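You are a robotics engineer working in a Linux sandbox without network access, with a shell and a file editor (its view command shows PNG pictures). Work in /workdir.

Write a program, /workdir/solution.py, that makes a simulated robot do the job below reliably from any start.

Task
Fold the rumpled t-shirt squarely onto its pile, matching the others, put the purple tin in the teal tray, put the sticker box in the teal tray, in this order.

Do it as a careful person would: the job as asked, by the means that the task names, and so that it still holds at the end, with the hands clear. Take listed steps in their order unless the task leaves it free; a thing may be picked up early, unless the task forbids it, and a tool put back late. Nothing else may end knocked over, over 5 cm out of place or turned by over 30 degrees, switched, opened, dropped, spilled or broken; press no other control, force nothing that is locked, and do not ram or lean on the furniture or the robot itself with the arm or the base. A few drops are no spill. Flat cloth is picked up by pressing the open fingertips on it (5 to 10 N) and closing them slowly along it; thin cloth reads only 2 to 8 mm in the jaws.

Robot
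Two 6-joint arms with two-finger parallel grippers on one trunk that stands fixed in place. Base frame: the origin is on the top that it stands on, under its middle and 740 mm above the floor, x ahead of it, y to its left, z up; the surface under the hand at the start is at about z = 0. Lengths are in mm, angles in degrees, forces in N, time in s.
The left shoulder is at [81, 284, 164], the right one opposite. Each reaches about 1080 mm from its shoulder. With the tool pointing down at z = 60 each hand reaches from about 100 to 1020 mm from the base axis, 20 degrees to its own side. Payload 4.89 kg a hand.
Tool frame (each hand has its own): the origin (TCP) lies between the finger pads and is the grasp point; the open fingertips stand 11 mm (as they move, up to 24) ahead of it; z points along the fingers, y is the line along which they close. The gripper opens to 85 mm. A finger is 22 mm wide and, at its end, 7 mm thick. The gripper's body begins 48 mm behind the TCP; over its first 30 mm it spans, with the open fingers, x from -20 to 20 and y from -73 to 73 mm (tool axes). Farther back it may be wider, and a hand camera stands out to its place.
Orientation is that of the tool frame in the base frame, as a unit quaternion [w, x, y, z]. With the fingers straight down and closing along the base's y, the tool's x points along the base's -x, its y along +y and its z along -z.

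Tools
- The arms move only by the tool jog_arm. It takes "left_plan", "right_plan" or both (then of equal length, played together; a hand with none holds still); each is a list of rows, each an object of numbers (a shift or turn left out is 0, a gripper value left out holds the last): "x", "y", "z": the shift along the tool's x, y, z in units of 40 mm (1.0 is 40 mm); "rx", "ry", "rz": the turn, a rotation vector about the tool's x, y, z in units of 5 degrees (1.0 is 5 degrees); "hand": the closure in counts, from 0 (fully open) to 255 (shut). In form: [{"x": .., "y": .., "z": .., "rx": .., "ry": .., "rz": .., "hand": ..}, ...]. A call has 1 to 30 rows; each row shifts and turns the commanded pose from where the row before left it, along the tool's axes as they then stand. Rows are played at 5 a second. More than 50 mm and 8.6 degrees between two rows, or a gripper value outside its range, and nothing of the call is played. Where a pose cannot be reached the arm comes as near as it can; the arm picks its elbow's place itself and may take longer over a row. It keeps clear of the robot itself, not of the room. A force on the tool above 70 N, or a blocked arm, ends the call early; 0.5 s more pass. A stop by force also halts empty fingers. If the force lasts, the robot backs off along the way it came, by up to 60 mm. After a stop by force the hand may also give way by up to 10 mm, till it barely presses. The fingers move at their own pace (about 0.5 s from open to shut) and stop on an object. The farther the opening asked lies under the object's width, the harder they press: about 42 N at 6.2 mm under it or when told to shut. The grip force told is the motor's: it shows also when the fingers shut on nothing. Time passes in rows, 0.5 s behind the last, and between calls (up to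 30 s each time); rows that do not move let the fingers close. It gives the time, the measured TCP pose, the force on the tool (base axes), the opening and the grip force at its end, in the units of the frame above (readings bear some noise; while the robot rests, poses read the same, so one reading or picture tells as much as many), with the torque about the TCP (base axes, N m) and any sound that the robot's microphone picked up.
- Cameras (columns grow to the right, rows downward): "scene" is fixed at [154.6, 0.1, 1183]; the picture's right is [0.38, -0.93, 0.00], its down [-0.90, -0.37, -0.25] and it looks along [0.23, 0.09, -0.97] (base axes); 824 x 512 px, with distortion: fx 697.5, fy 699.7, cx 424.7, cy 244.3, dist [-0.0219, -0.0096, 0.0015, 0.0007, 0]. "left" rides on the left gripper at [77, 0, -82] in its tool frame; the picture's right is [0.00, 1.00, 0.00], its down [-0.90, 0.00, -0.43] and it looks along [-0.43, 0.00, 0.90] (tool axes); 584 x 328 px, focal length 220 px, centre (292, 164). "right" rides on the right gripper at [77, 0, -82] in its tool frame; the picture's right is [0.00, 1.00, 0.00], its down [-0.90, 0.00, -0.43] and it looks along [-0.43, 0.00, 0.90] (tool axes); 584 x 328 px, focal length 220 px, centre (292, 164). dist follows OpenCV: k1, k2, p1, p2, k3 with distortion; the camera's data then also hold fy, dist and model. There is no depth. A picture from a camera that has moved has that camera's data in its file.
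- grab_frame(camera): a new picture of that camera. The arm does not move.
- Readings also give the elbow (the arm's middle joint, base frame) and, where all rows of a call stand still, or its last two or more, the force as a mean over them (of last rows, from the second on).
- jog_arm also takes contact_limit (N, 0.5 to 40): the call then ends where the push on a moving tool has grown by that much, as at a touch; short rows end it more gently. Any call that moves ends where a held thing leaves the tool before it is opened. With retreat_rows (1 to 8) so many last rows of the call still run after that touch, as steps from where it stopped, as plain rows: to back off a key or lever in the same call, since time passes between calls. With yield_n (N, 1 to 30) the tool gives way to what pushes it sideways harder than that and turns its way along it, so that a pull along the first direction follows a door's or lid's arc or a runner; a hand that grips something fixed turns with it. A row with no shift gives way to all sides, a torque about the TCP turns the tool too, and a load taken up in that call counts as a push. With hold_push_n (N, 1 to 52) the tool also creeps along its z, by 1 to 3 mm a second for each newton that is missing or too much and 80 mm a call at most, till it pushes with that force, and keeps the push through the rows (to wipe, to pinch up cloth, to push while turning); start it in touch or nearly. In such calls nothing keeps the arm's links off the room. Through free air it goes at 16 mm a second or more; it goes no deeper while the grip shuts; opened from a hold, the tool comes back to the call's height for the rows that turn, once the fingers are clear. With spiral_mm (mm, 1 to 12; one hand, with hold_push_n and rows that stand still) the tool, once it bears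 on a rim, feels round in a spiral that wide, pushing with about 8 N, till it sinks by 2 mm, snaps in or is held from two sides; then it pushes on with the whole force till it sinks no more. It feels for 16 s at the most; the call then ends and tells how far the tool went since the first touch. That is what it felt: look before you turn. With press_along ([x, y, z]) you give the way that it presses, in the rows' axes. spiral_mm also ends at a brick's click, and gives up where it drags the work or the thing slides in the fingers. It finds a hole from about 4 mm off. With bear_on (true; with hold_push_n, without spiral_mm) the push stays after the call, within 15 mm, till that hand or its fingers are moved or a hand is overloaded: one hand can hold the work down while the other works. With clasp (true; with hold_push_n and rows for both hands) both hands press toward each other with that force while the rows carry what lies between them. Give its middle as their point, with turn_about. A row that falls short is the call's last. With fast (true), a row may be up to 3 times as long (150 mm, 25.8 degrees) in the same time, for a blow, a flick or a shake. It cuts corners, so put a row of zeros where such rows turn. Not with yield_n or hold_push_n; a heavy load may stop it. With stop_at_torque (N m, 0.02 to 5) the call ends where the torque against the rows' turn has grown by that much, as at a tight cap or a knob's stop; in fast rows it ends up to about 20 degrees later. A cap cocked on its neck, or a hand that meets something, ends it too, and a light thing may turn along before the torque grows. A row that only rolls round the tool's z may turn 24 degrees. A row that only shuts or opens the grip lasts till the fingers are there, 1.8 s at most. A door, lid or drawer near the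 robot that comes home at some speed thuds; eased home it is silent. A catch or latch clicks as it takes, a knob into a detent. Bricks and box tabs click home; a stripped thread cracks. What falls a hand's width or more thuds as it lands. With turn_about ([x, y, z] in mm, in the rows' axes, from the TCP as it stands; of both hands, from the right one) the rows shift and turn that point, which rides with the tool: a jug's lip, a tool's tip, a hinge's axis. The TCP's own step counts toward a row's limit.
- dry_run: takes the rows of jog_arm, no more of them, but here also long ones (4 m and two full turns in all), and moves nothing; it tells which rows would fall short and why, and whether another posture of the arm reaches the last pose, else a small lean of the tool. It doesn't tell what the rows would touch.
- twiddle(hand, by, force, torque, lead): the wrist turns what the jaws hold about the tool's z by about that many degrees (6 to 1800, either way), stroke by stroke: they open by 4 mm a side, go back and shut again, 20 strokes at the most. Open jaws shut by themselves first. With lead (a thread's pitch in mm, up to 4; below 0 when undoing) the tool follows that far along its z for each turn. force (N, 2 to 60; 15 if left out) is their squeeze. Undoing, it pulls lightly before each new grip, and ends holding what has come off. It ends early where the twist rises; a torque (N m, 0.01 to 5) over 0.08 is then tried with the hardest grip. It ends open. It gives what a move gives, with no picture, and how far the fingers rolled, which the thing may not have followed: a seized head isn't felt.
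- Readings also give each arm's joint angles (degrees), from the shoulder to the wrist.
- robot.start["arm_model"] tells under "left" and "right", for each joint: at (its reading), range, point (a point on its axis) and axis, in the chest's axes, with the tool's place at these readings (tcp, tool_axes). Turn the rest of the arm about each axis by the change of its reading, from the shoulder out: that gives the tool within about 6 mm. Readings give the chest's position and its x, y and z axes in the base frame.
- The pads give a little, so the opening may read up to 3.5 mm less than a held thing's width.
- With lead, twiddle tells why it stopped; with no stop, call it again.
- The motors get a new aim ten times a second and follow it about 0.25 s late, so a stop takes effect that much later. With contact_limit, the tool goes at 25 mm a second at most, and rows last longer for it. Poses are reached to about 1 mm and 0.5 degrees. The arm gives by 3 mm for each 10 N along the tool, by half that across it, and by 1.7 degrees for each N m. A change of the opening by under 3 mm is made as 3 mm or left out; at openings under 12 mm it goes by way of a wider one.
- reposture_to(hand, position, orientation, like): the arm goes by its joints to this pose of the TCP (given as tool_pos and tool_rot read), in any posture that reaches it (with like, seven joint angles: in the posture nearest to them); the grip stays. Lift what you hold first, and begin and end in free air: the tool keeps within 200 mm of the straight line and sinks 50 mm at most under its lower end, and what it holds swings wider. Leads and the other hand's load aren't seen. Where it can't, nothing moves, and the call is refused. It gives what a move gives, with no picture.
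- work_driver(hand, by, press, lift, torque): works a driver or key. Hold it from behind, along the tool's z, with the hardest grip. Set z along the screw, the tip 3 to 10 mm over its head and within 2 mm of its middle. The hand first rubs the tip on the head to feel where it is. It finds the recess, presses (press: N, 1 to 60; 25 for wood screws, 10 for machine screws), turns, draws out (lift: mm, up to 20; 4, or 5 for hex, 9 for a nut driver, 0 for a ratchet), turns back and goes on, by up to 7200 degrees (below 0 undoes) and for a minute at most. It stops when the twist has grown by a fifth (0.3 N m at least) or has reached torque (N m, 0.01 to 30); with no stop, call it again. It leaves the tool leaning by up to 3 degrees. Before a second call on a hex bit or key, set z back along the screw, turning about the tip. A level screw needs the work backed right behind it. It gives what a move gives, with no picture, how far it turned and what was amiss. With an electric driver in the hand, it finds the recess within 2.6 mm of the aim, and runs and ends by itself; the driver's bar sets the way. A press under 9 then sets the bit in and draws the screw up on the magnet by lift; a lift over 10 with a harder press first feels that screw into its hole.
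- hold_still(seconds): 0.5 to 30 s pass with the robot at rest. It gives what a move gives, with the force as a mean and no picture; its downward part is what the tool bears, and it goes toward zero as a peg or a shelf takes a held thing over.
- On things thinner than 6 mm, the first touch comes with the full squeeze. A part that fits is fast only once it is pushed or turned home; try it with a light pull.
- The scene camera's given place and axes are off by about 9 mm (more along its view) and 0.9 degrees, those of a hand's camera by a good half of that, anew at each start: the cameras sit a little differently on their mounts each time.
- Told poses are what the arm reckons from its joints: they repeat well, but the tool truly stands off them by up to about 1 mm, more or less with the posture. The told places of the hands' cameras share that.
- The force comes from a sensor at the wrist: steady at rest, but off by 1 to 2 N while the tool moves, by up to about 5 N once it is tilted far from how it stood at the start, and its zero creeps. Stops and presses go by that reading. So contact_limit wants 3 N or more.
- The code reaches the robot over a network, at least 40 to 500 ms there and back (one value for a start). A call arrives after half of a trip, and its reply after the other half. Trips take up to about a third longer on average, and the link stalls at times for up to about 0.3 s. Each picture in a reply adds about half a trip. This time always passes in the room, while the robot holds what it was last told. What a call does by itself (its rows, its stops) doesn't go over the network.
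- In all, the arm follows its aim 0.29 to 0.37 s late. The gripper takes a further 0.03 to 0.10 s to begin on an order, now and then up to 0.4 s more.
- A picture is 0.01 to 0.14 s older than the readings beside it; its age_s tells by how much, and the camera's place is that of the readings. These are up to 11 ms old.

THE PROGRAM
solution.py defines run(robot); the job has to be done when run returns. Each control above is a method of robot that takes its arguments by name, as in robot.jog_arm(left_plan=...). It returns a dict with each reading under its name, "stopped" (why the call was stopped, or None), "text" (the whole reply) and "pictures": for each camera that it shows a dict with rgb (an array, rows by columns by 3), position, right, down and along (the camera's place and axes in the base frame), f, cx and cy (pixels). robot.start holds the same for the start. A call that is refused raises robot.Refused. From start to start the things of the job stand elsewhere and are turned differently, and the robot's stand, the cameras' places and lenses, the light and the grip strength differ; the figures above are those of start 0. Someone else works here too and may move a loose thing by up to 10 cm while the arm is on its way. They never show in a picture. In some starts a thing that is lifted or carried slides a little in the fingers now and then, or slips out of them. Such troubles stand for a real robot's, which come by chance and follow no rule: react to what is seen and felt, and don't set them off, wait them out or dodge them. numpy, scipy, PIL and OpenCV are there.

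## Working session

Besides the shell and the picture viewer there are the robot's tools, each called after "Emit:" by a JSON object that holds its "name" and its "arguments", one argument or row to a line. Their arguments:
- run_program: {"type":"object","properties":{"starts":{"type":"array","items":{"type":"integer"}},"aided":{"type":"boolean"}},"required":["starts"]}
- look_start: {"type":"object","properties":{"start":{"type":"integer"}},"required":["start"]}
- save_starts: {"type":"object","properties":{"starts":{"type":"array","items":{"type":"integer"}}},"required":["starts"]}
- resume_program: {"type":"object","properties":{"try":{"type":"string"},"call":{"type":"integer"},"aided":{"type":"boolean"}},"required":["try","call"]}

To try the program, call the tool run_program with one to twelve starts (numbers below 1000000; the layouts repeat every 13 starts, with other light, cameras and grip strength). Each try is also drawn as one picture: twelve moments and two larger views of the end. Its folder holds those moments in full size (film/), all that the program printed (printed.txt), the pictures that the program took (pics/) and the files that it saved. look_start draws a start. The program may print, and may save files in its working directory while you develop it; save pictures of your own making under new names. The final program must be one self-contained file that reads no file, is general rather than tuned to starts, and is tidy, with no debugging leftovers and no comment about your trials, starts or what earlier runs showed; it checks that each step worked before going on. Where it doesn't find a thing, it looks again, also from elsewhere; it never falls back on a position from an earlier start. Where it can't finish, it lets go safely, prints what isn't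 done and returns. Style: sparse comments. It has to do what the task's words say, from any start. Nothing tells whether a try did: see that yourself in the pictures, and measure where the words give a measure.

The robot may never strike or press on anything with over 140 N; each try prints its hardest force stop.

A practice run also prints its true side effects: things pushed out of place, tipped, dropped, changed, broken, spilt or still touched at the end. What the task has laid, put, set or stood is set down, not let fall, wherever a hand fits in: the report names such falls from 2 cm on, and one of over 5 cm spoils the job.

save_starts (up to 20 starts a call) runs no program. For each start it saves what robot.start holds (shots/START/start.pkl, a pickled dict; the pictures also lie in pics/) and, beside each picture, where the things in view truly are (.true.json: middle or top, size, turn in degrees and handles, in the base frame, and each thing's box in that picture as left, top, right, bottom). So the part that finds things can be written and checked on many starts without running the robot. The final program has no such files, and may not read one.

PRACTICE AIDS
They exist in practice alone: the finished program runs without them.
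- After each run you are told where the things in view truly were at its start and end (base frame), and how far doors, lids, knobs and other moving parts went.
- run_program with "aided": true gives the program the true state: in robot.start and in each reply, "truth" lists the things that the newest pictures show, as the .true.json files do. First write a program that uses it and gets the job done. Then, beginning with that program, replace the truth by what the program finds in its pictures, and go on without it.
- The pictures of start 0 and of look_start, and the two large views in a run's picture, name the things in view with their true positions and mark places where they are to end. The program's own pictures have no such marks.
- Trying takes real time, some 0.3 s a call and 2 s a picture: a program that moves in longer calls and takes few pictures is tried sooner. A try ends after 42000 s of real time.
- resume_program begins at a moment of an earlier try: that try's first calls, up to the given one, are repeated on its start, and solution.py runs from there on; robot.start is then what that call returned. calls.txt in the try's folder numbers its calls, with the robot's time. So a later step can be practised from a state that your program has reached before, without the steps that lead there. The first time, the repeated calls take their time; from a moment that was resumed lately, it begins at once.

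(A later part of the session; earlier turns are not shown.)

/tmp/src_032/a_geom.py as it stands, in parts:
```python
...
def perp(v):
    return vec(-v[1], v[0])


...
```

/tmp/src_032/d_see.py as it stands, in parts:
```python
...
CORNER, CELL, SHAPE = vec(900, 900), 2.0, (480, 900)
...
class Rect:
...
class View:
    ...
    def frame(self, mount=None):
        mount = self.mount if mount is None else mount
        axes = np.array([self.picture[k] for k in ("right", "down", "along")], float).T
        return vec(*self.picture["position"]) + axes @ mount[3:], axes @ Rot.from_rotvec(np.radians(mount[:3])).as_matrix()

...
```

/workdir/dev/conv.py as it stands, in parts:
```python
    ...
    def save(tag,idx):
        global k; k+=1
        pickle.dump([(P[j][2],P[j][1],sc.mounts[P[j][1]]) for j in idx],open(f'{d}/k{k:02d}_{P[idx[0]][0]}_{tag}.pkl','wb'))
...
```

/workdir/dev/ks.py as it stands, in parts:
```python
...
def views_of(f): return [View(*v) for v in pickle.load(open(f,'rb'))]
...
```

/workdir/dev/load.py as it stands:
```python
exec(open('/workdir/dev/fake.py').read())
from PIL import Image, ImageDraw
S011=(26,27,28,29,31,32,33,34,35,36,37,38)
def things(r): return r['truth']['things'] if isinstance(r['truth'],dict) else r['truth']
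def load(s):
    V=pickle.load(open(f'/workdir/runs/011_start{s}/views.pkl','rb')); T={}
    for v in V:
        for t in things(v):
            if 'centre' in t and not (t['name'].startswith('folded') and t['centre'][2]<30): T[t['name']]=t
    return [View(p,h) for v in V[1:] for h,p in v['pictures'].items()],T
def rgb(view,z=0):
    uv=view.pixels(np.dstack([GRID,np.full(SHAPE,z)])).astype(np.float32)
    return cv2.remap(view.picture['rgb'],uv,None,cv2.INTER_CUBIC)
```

View /workdir/pics/i157.png

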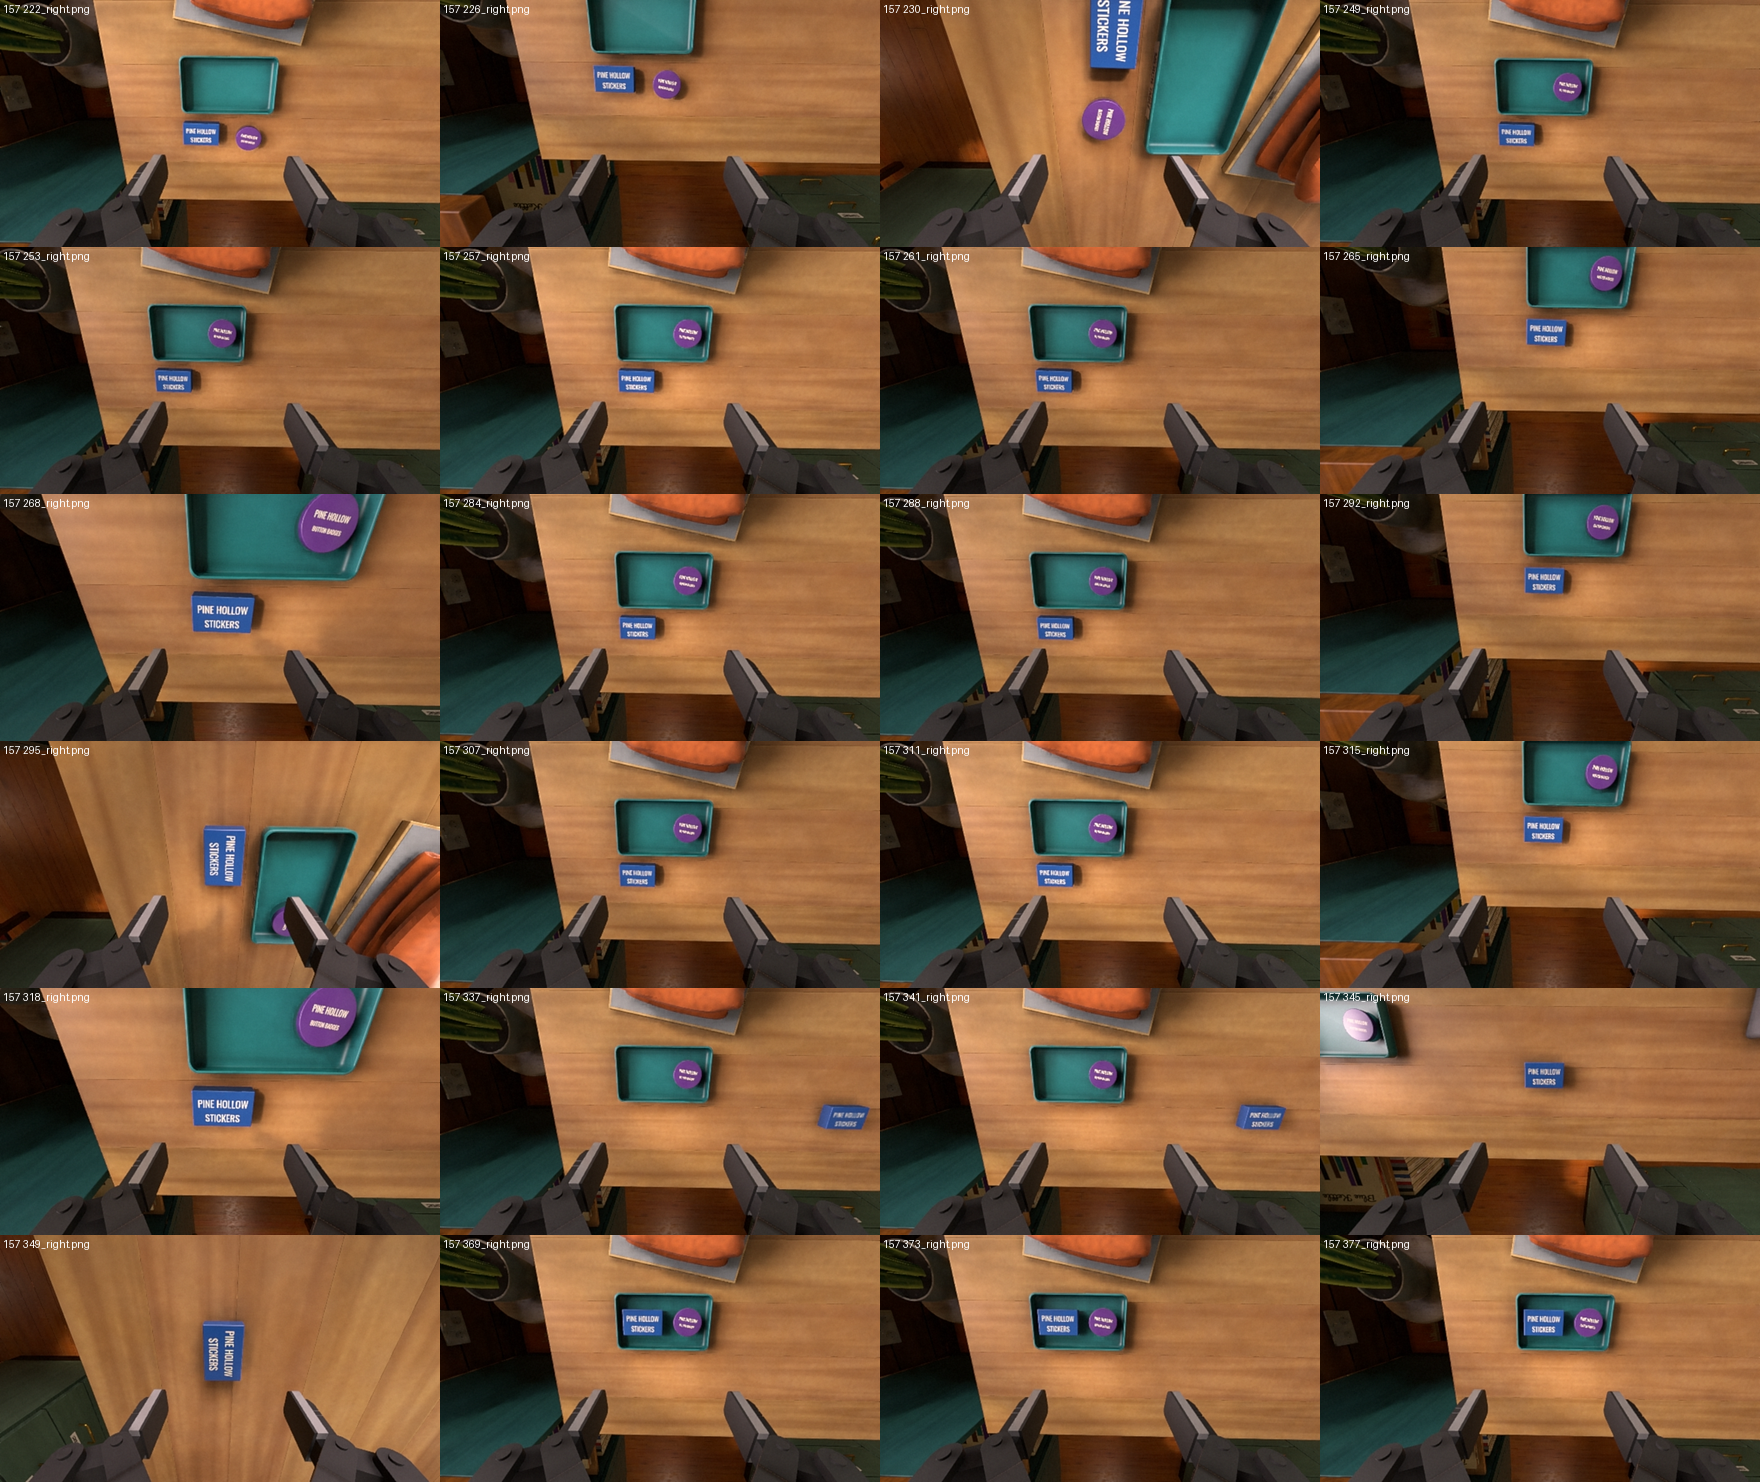

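View /workdir/pics/i159.png

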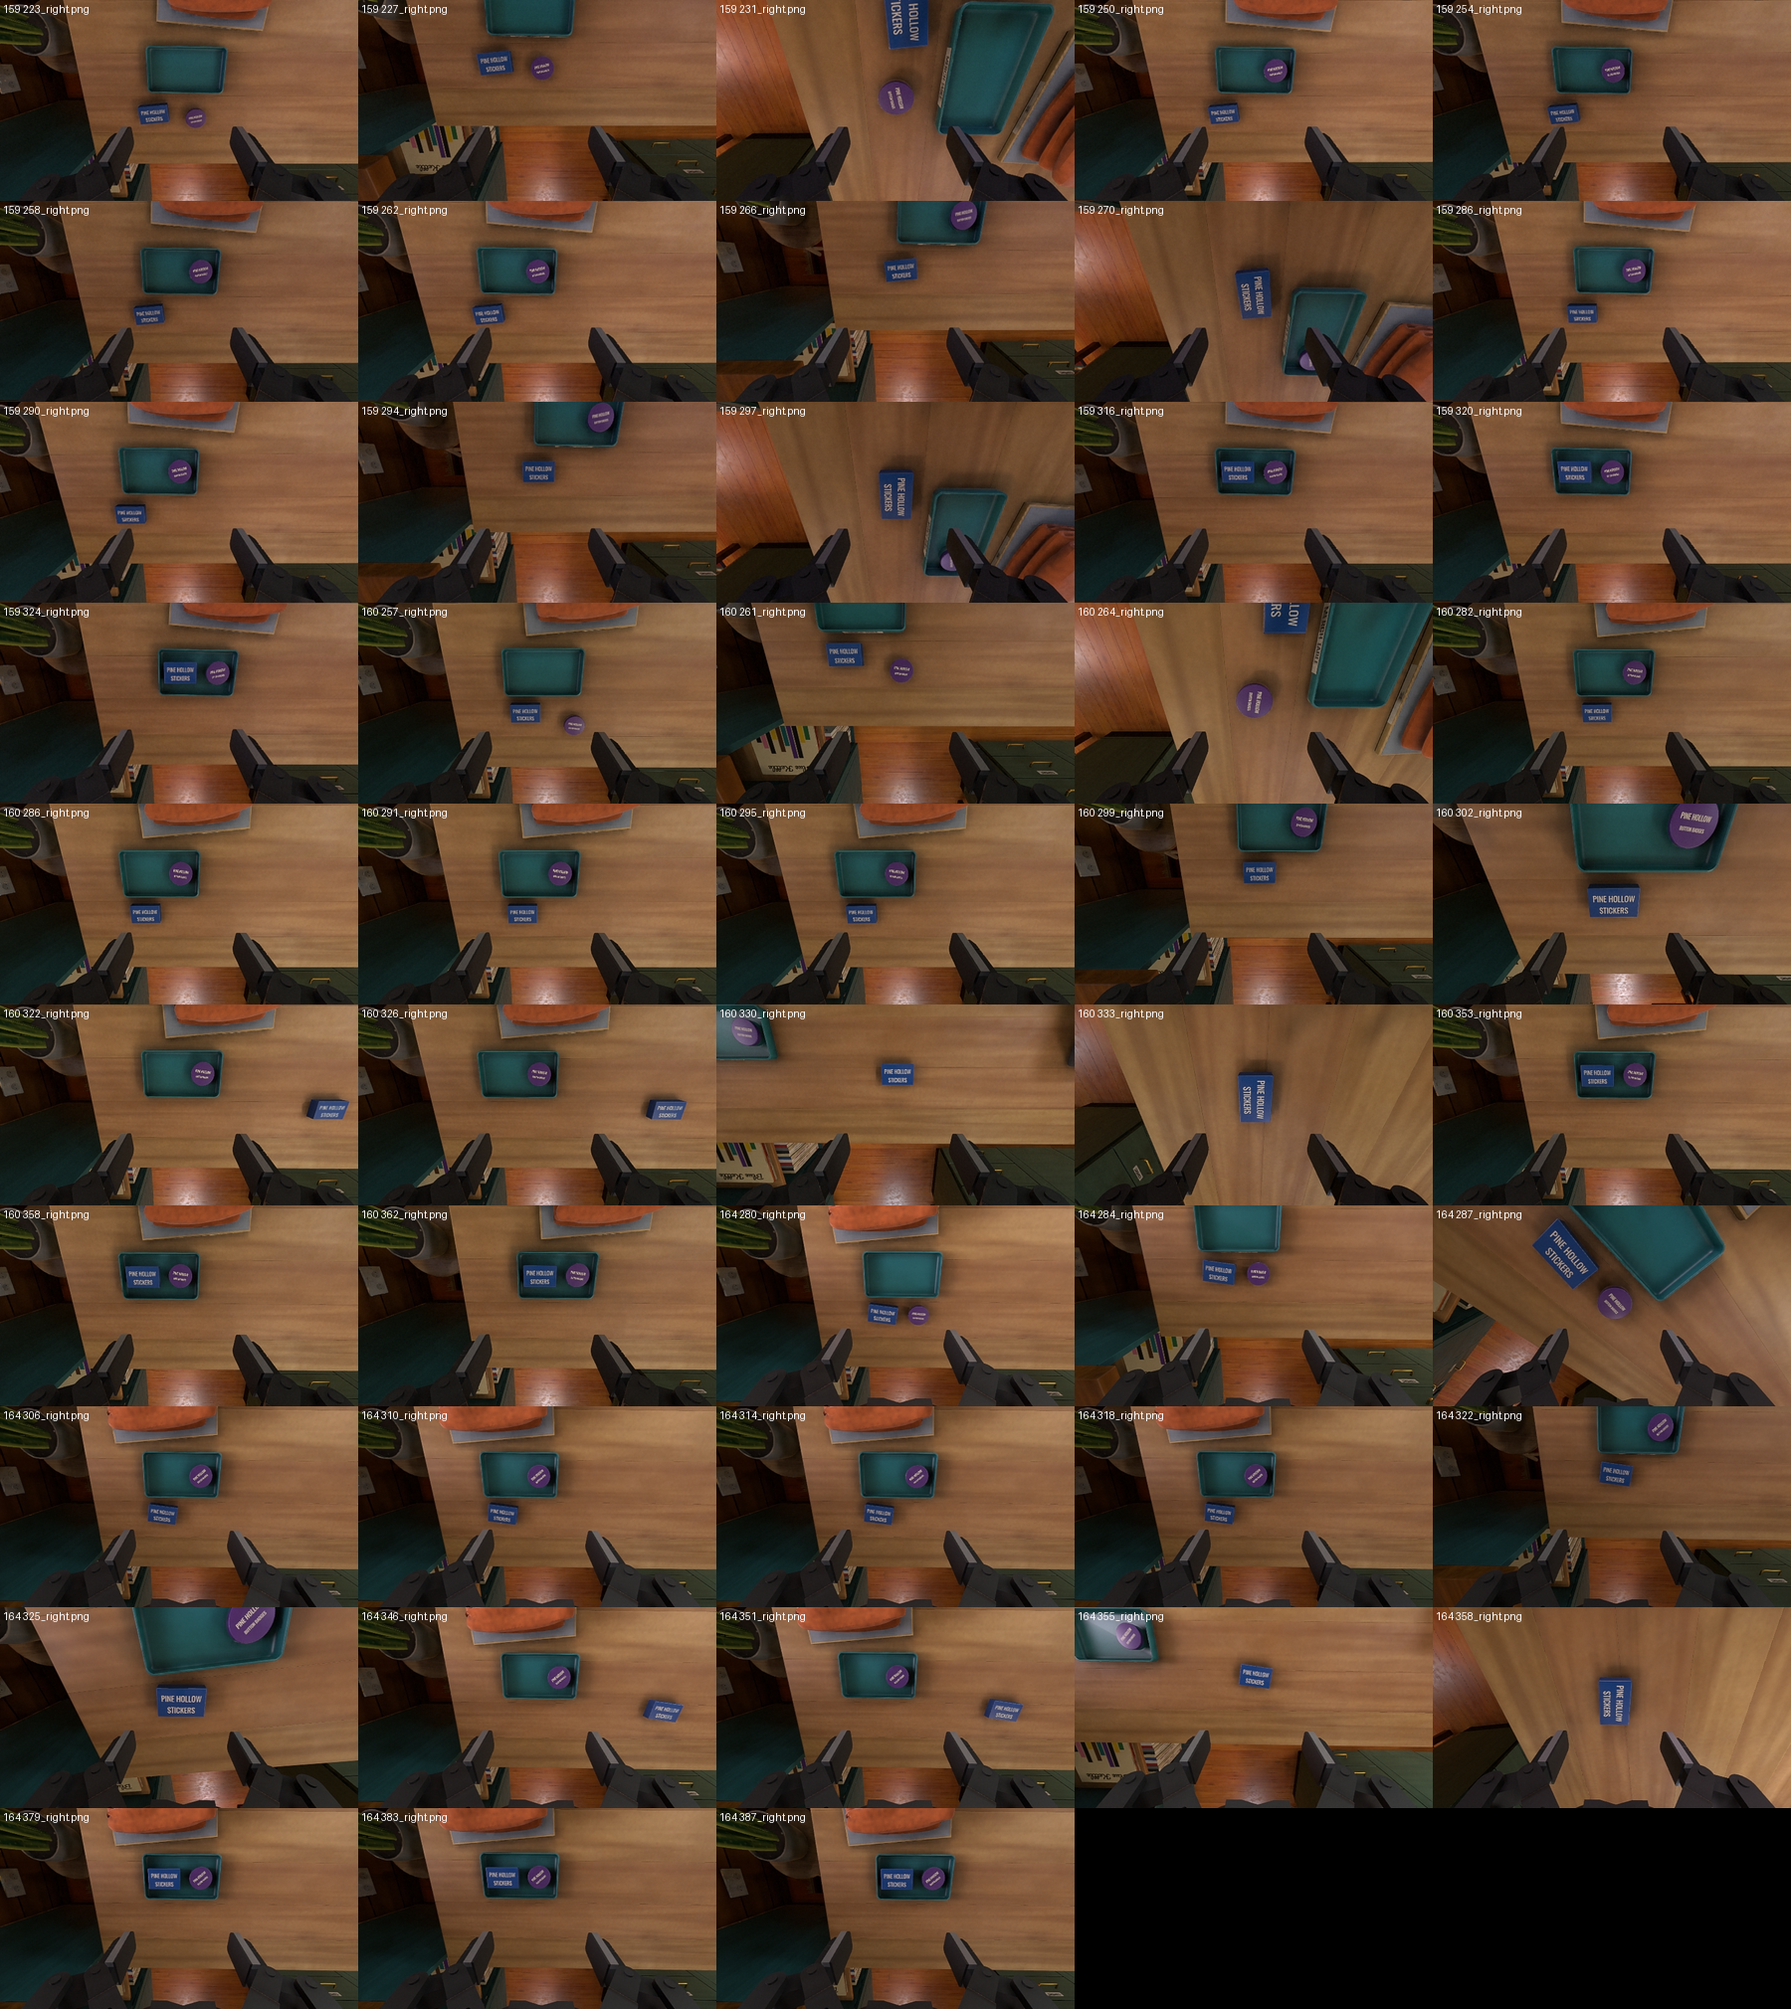

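View /workdir/pics/ilast.png

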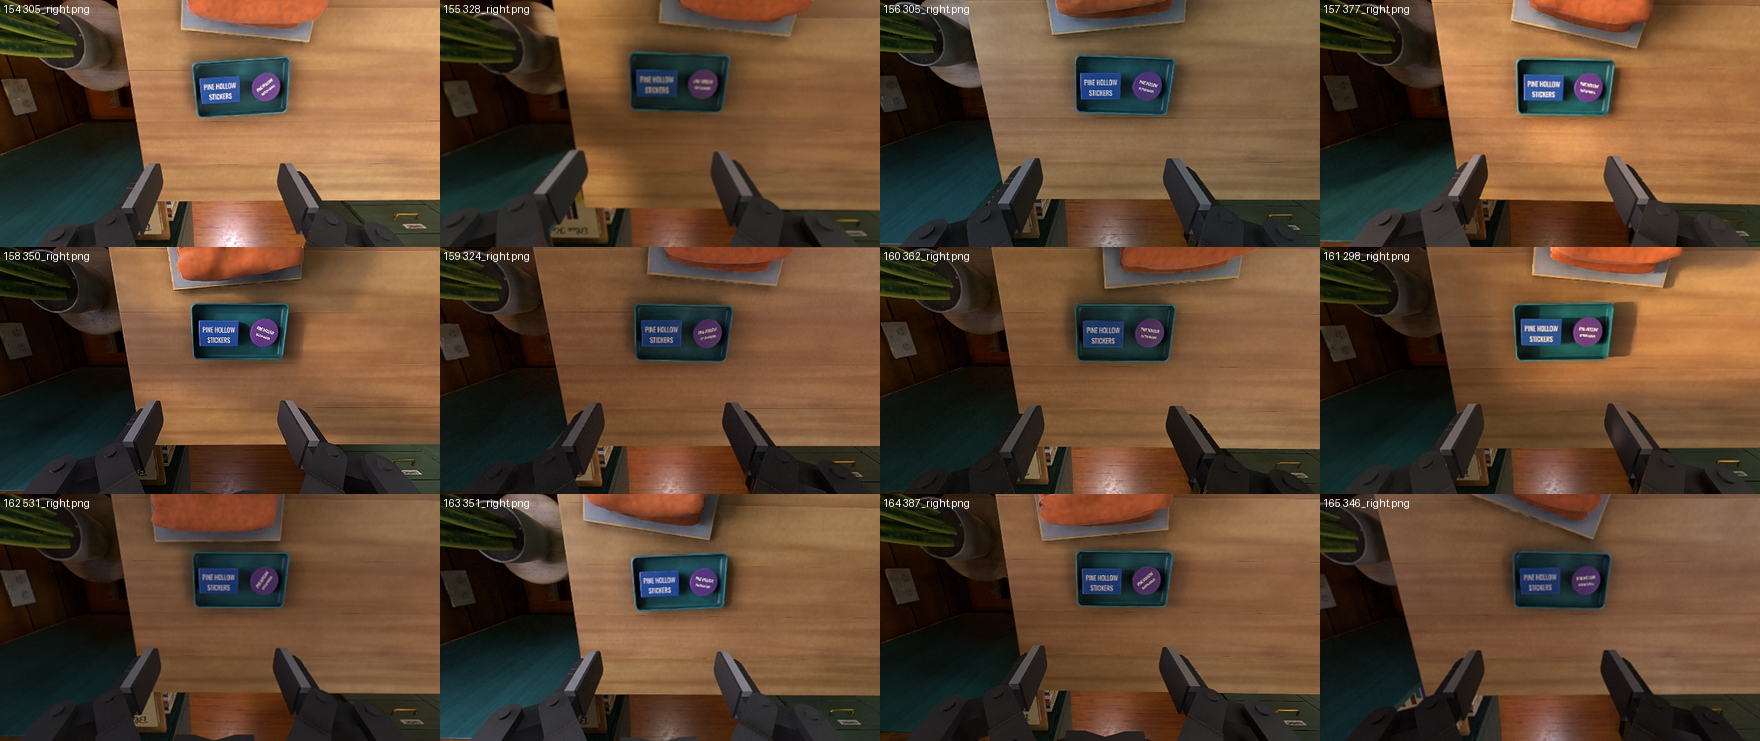

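```bash
cd /workdir && echo 157; sed -n 232,272p runs/032_start157/calls.txt | tr '\n' ';'; echo; echo 159; sed -n 230,262p runs/032_start159/calls.txt | tr '\n' ';'; echo; python3 - <<'E'
exec(open('/workdir/dev/ks.py').read().split("if __name__")[0])
T=[]
for s in (157,158,164):
    d=f'/workdir/runs/032_start{s}'; sc=pickle.load(open(d+'/scene.pkl','rb'))
    for tag in ('pile','stacked'):
        f=sorted(glob.glob(d+f'/k*{tag}.pkl'))[-1]
        for p,h,m in pickle.load(open(f,'rb')):
            im=Image.fromarray(p['rgb']); 
            im=im.crop((172,0,412,240)).resize((450,450),Image.LANCZOS); ImageDraw.Draw(im).text((3,3),f'{s} {tag}'); T.append(im)
W=Image.new('RGB',(1800,1350))
for i,t in enumerate(T): W.paste(t,(i%4*450,i//4*450))
W.save('/workdir/pics/v.png')
E
```

```text
157
232 359.3 s dry_run;233 360.8 s jog_arm;234 360.9 s grab_frame;235 362.0 s hold_still;236 363.3 s jog_arm;237 365.3 s jog_arm;238 366.4 s jog_arm;239 368.0 s jog_arm;240 369.6 s jog_arm;241 370.8 s jog_arm;242 370.8 s dry_run;243 372.0 s jog_arm;244 372.1 s dry_run;245 372.1 s dry_run;246 373.1 s jog_arm;247 373.1 s dry_run;248 374.7 s jog_arm;249 374.8 s grab_frame;250 375.1 s dry_run;251 375.1 s dry_run;252 376.3 s jog_arm;253 376.3 s grab_frame;254 376.6 s dry_run;255 376.7 s dry_run;256 378.3 s jog_arm;257 378.3 s grab_frame;258 378.8 s dry_run;259 382.4 s jog_arm;260 382.6 s grab_frame;261 383.7 s hold_still;262 385.0 s jog_arm;263 386.9 s jog_arm;264 386.9 s dry_run;265 388.1 s jog_arm;266 388.2 s dry_run;267 388.3 s dry_run;268 389.2 s jog_arm;269 389.3 s dry_run;270 392.9 s jog_arm;271 392.9 s grab_frame;272 393.2 s dry_run;
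159
230 412.8 s dry_run;231 416.6 s jog_arm;232 416.9 s grab_frame;233 418.4 s hold_still;234 419.9 s jog_arm;235 422.0 s jog_arm;236 423.4 s jog_arm;237 425.1 s jog_arm;238 426.8 s jog_arm;239 428.2 s jog_arm;240 428.5 s dry_run;241 429.8 s jog_arm;242 430.1 s dry_run;243 430.4 s dry_run;244 431.6 s jog_arm;245 431.9 s dry_run;246 435.7 s jog_arm;247 436.0 s grab_frame;248 436.6 s dry_run;249 436.9 s dry_run;250 438.5 s jog_arm;251 438.7 s grab_frame;252 439.4 s dry_run;253 439.6 s dry_run;254 441.6 s jog_arm;255 441.8 s grab_frame;256 442.6 s dry_run;257 446.4 s jog_arm;258 446.6 s grab_frame;259 448.0 s hold_still;260 449.5 s jog_arm;261 451.6 s jog_arm;262 453.0 s jog_arm;
```

View /workdir/pics/v.png

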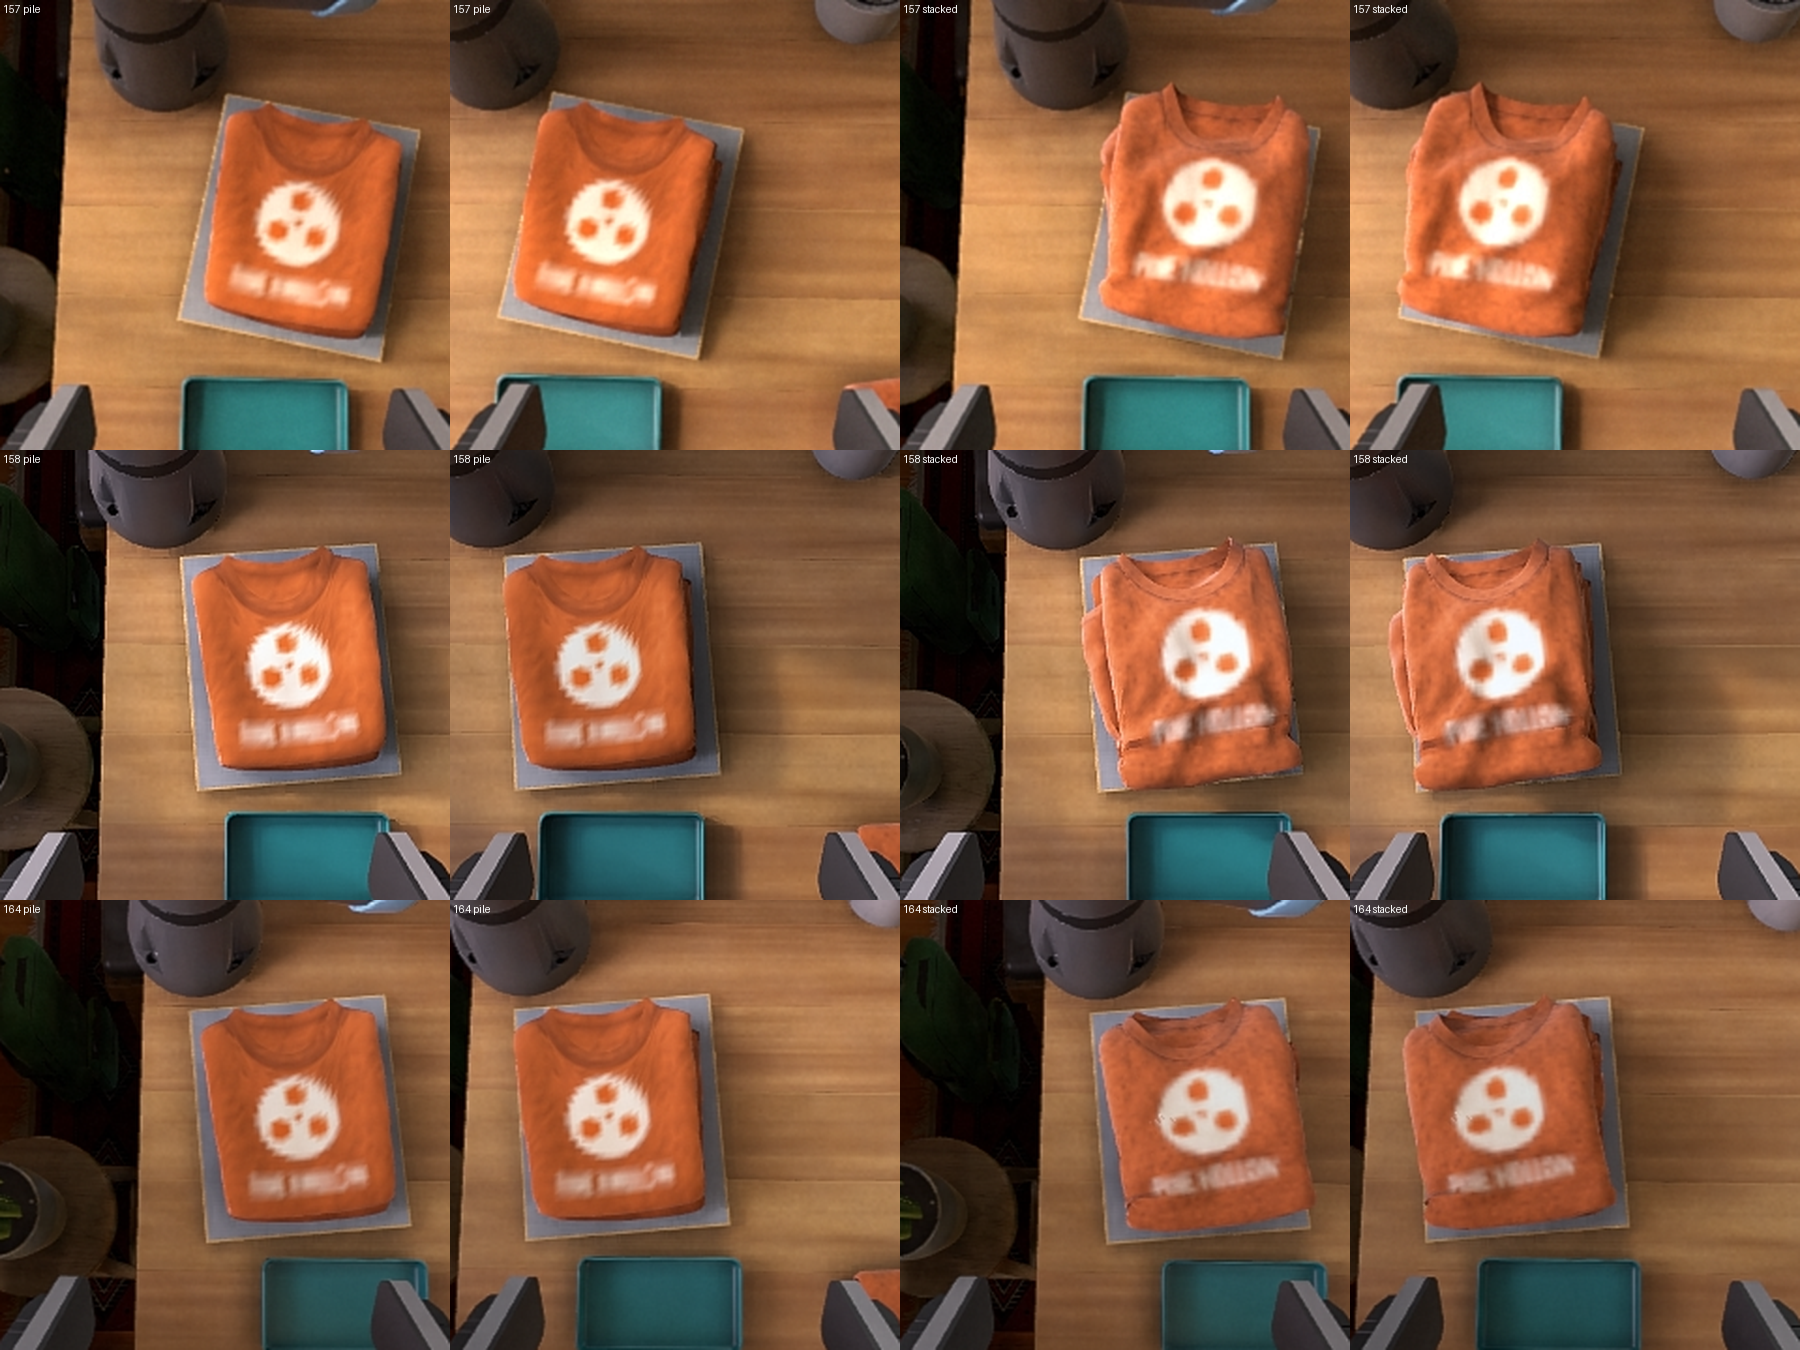

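```bash
cd /workdir && python3 dev/ks.py 032 157,158 360 -5: && cp pics/v.png pics/seq.png && python3 - <<'E'
exec(open('/workdir/dev/ks.py').read().split("if __name__")[0])
# pile-aligned rectified views, 0.25 mm per pixel grid lines every 10 mm
T=[]
for s in (157,158):
    d=f'/workdir/runs/032_start{s}'; sc=pickle.load(open(d+'/scene.pkl','rb')); P=Rect(**sc['pile'])
    f=sorted(glob.glob(d+'/k*stacked.pkl'))[-1]
    for v in views_of(f):
        big=rgb(v,58)
        k=3; u,w=np.meshgrid(np.arange(150,-150,-1/k),np.arange(140,-140,-1/k),indexing='ij')
        xy=P.centre+u[...,None]*P.axis+w[...,None]*perp(P.axis)
        rc=((CORNER-xy)/CELL).astype(np.float32)
        im=Image.fromarray(cv2.remap(np.ascontiguousarray(big).astype(np.uint8),rc[...,1],rc[...,0],cv2.INTER_CUBIC))
        D=ImageDraw.Draw(im)
        D.rectangle([((140-P.width/2)*k,(150-P.length/2)*k),((140+P.width/2)*k,(150+P.length/2)*k)],outline='cyan')
        for y in range(-130,-60,10): D.line([((140-y)*k,0),((140-y)*k,25)],fill='white'); D.text(((140-y)*k-8,28),str(-y)); D.line([((140-y)*k,560),((140-y)*k,570)],fill='white')
        D.text((3,3),f'{s} cam y {v.frame()[0][1]-P.centre[1]:.0f}'); T.append(im)
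W=Image.new('RGB',(1680,1800))
for i,t in enumerate(T): W.paste(t,(i%2*840,i//2*900))
W.save('/workdir/pics/v.png')
E
```

```text
(no output)
```

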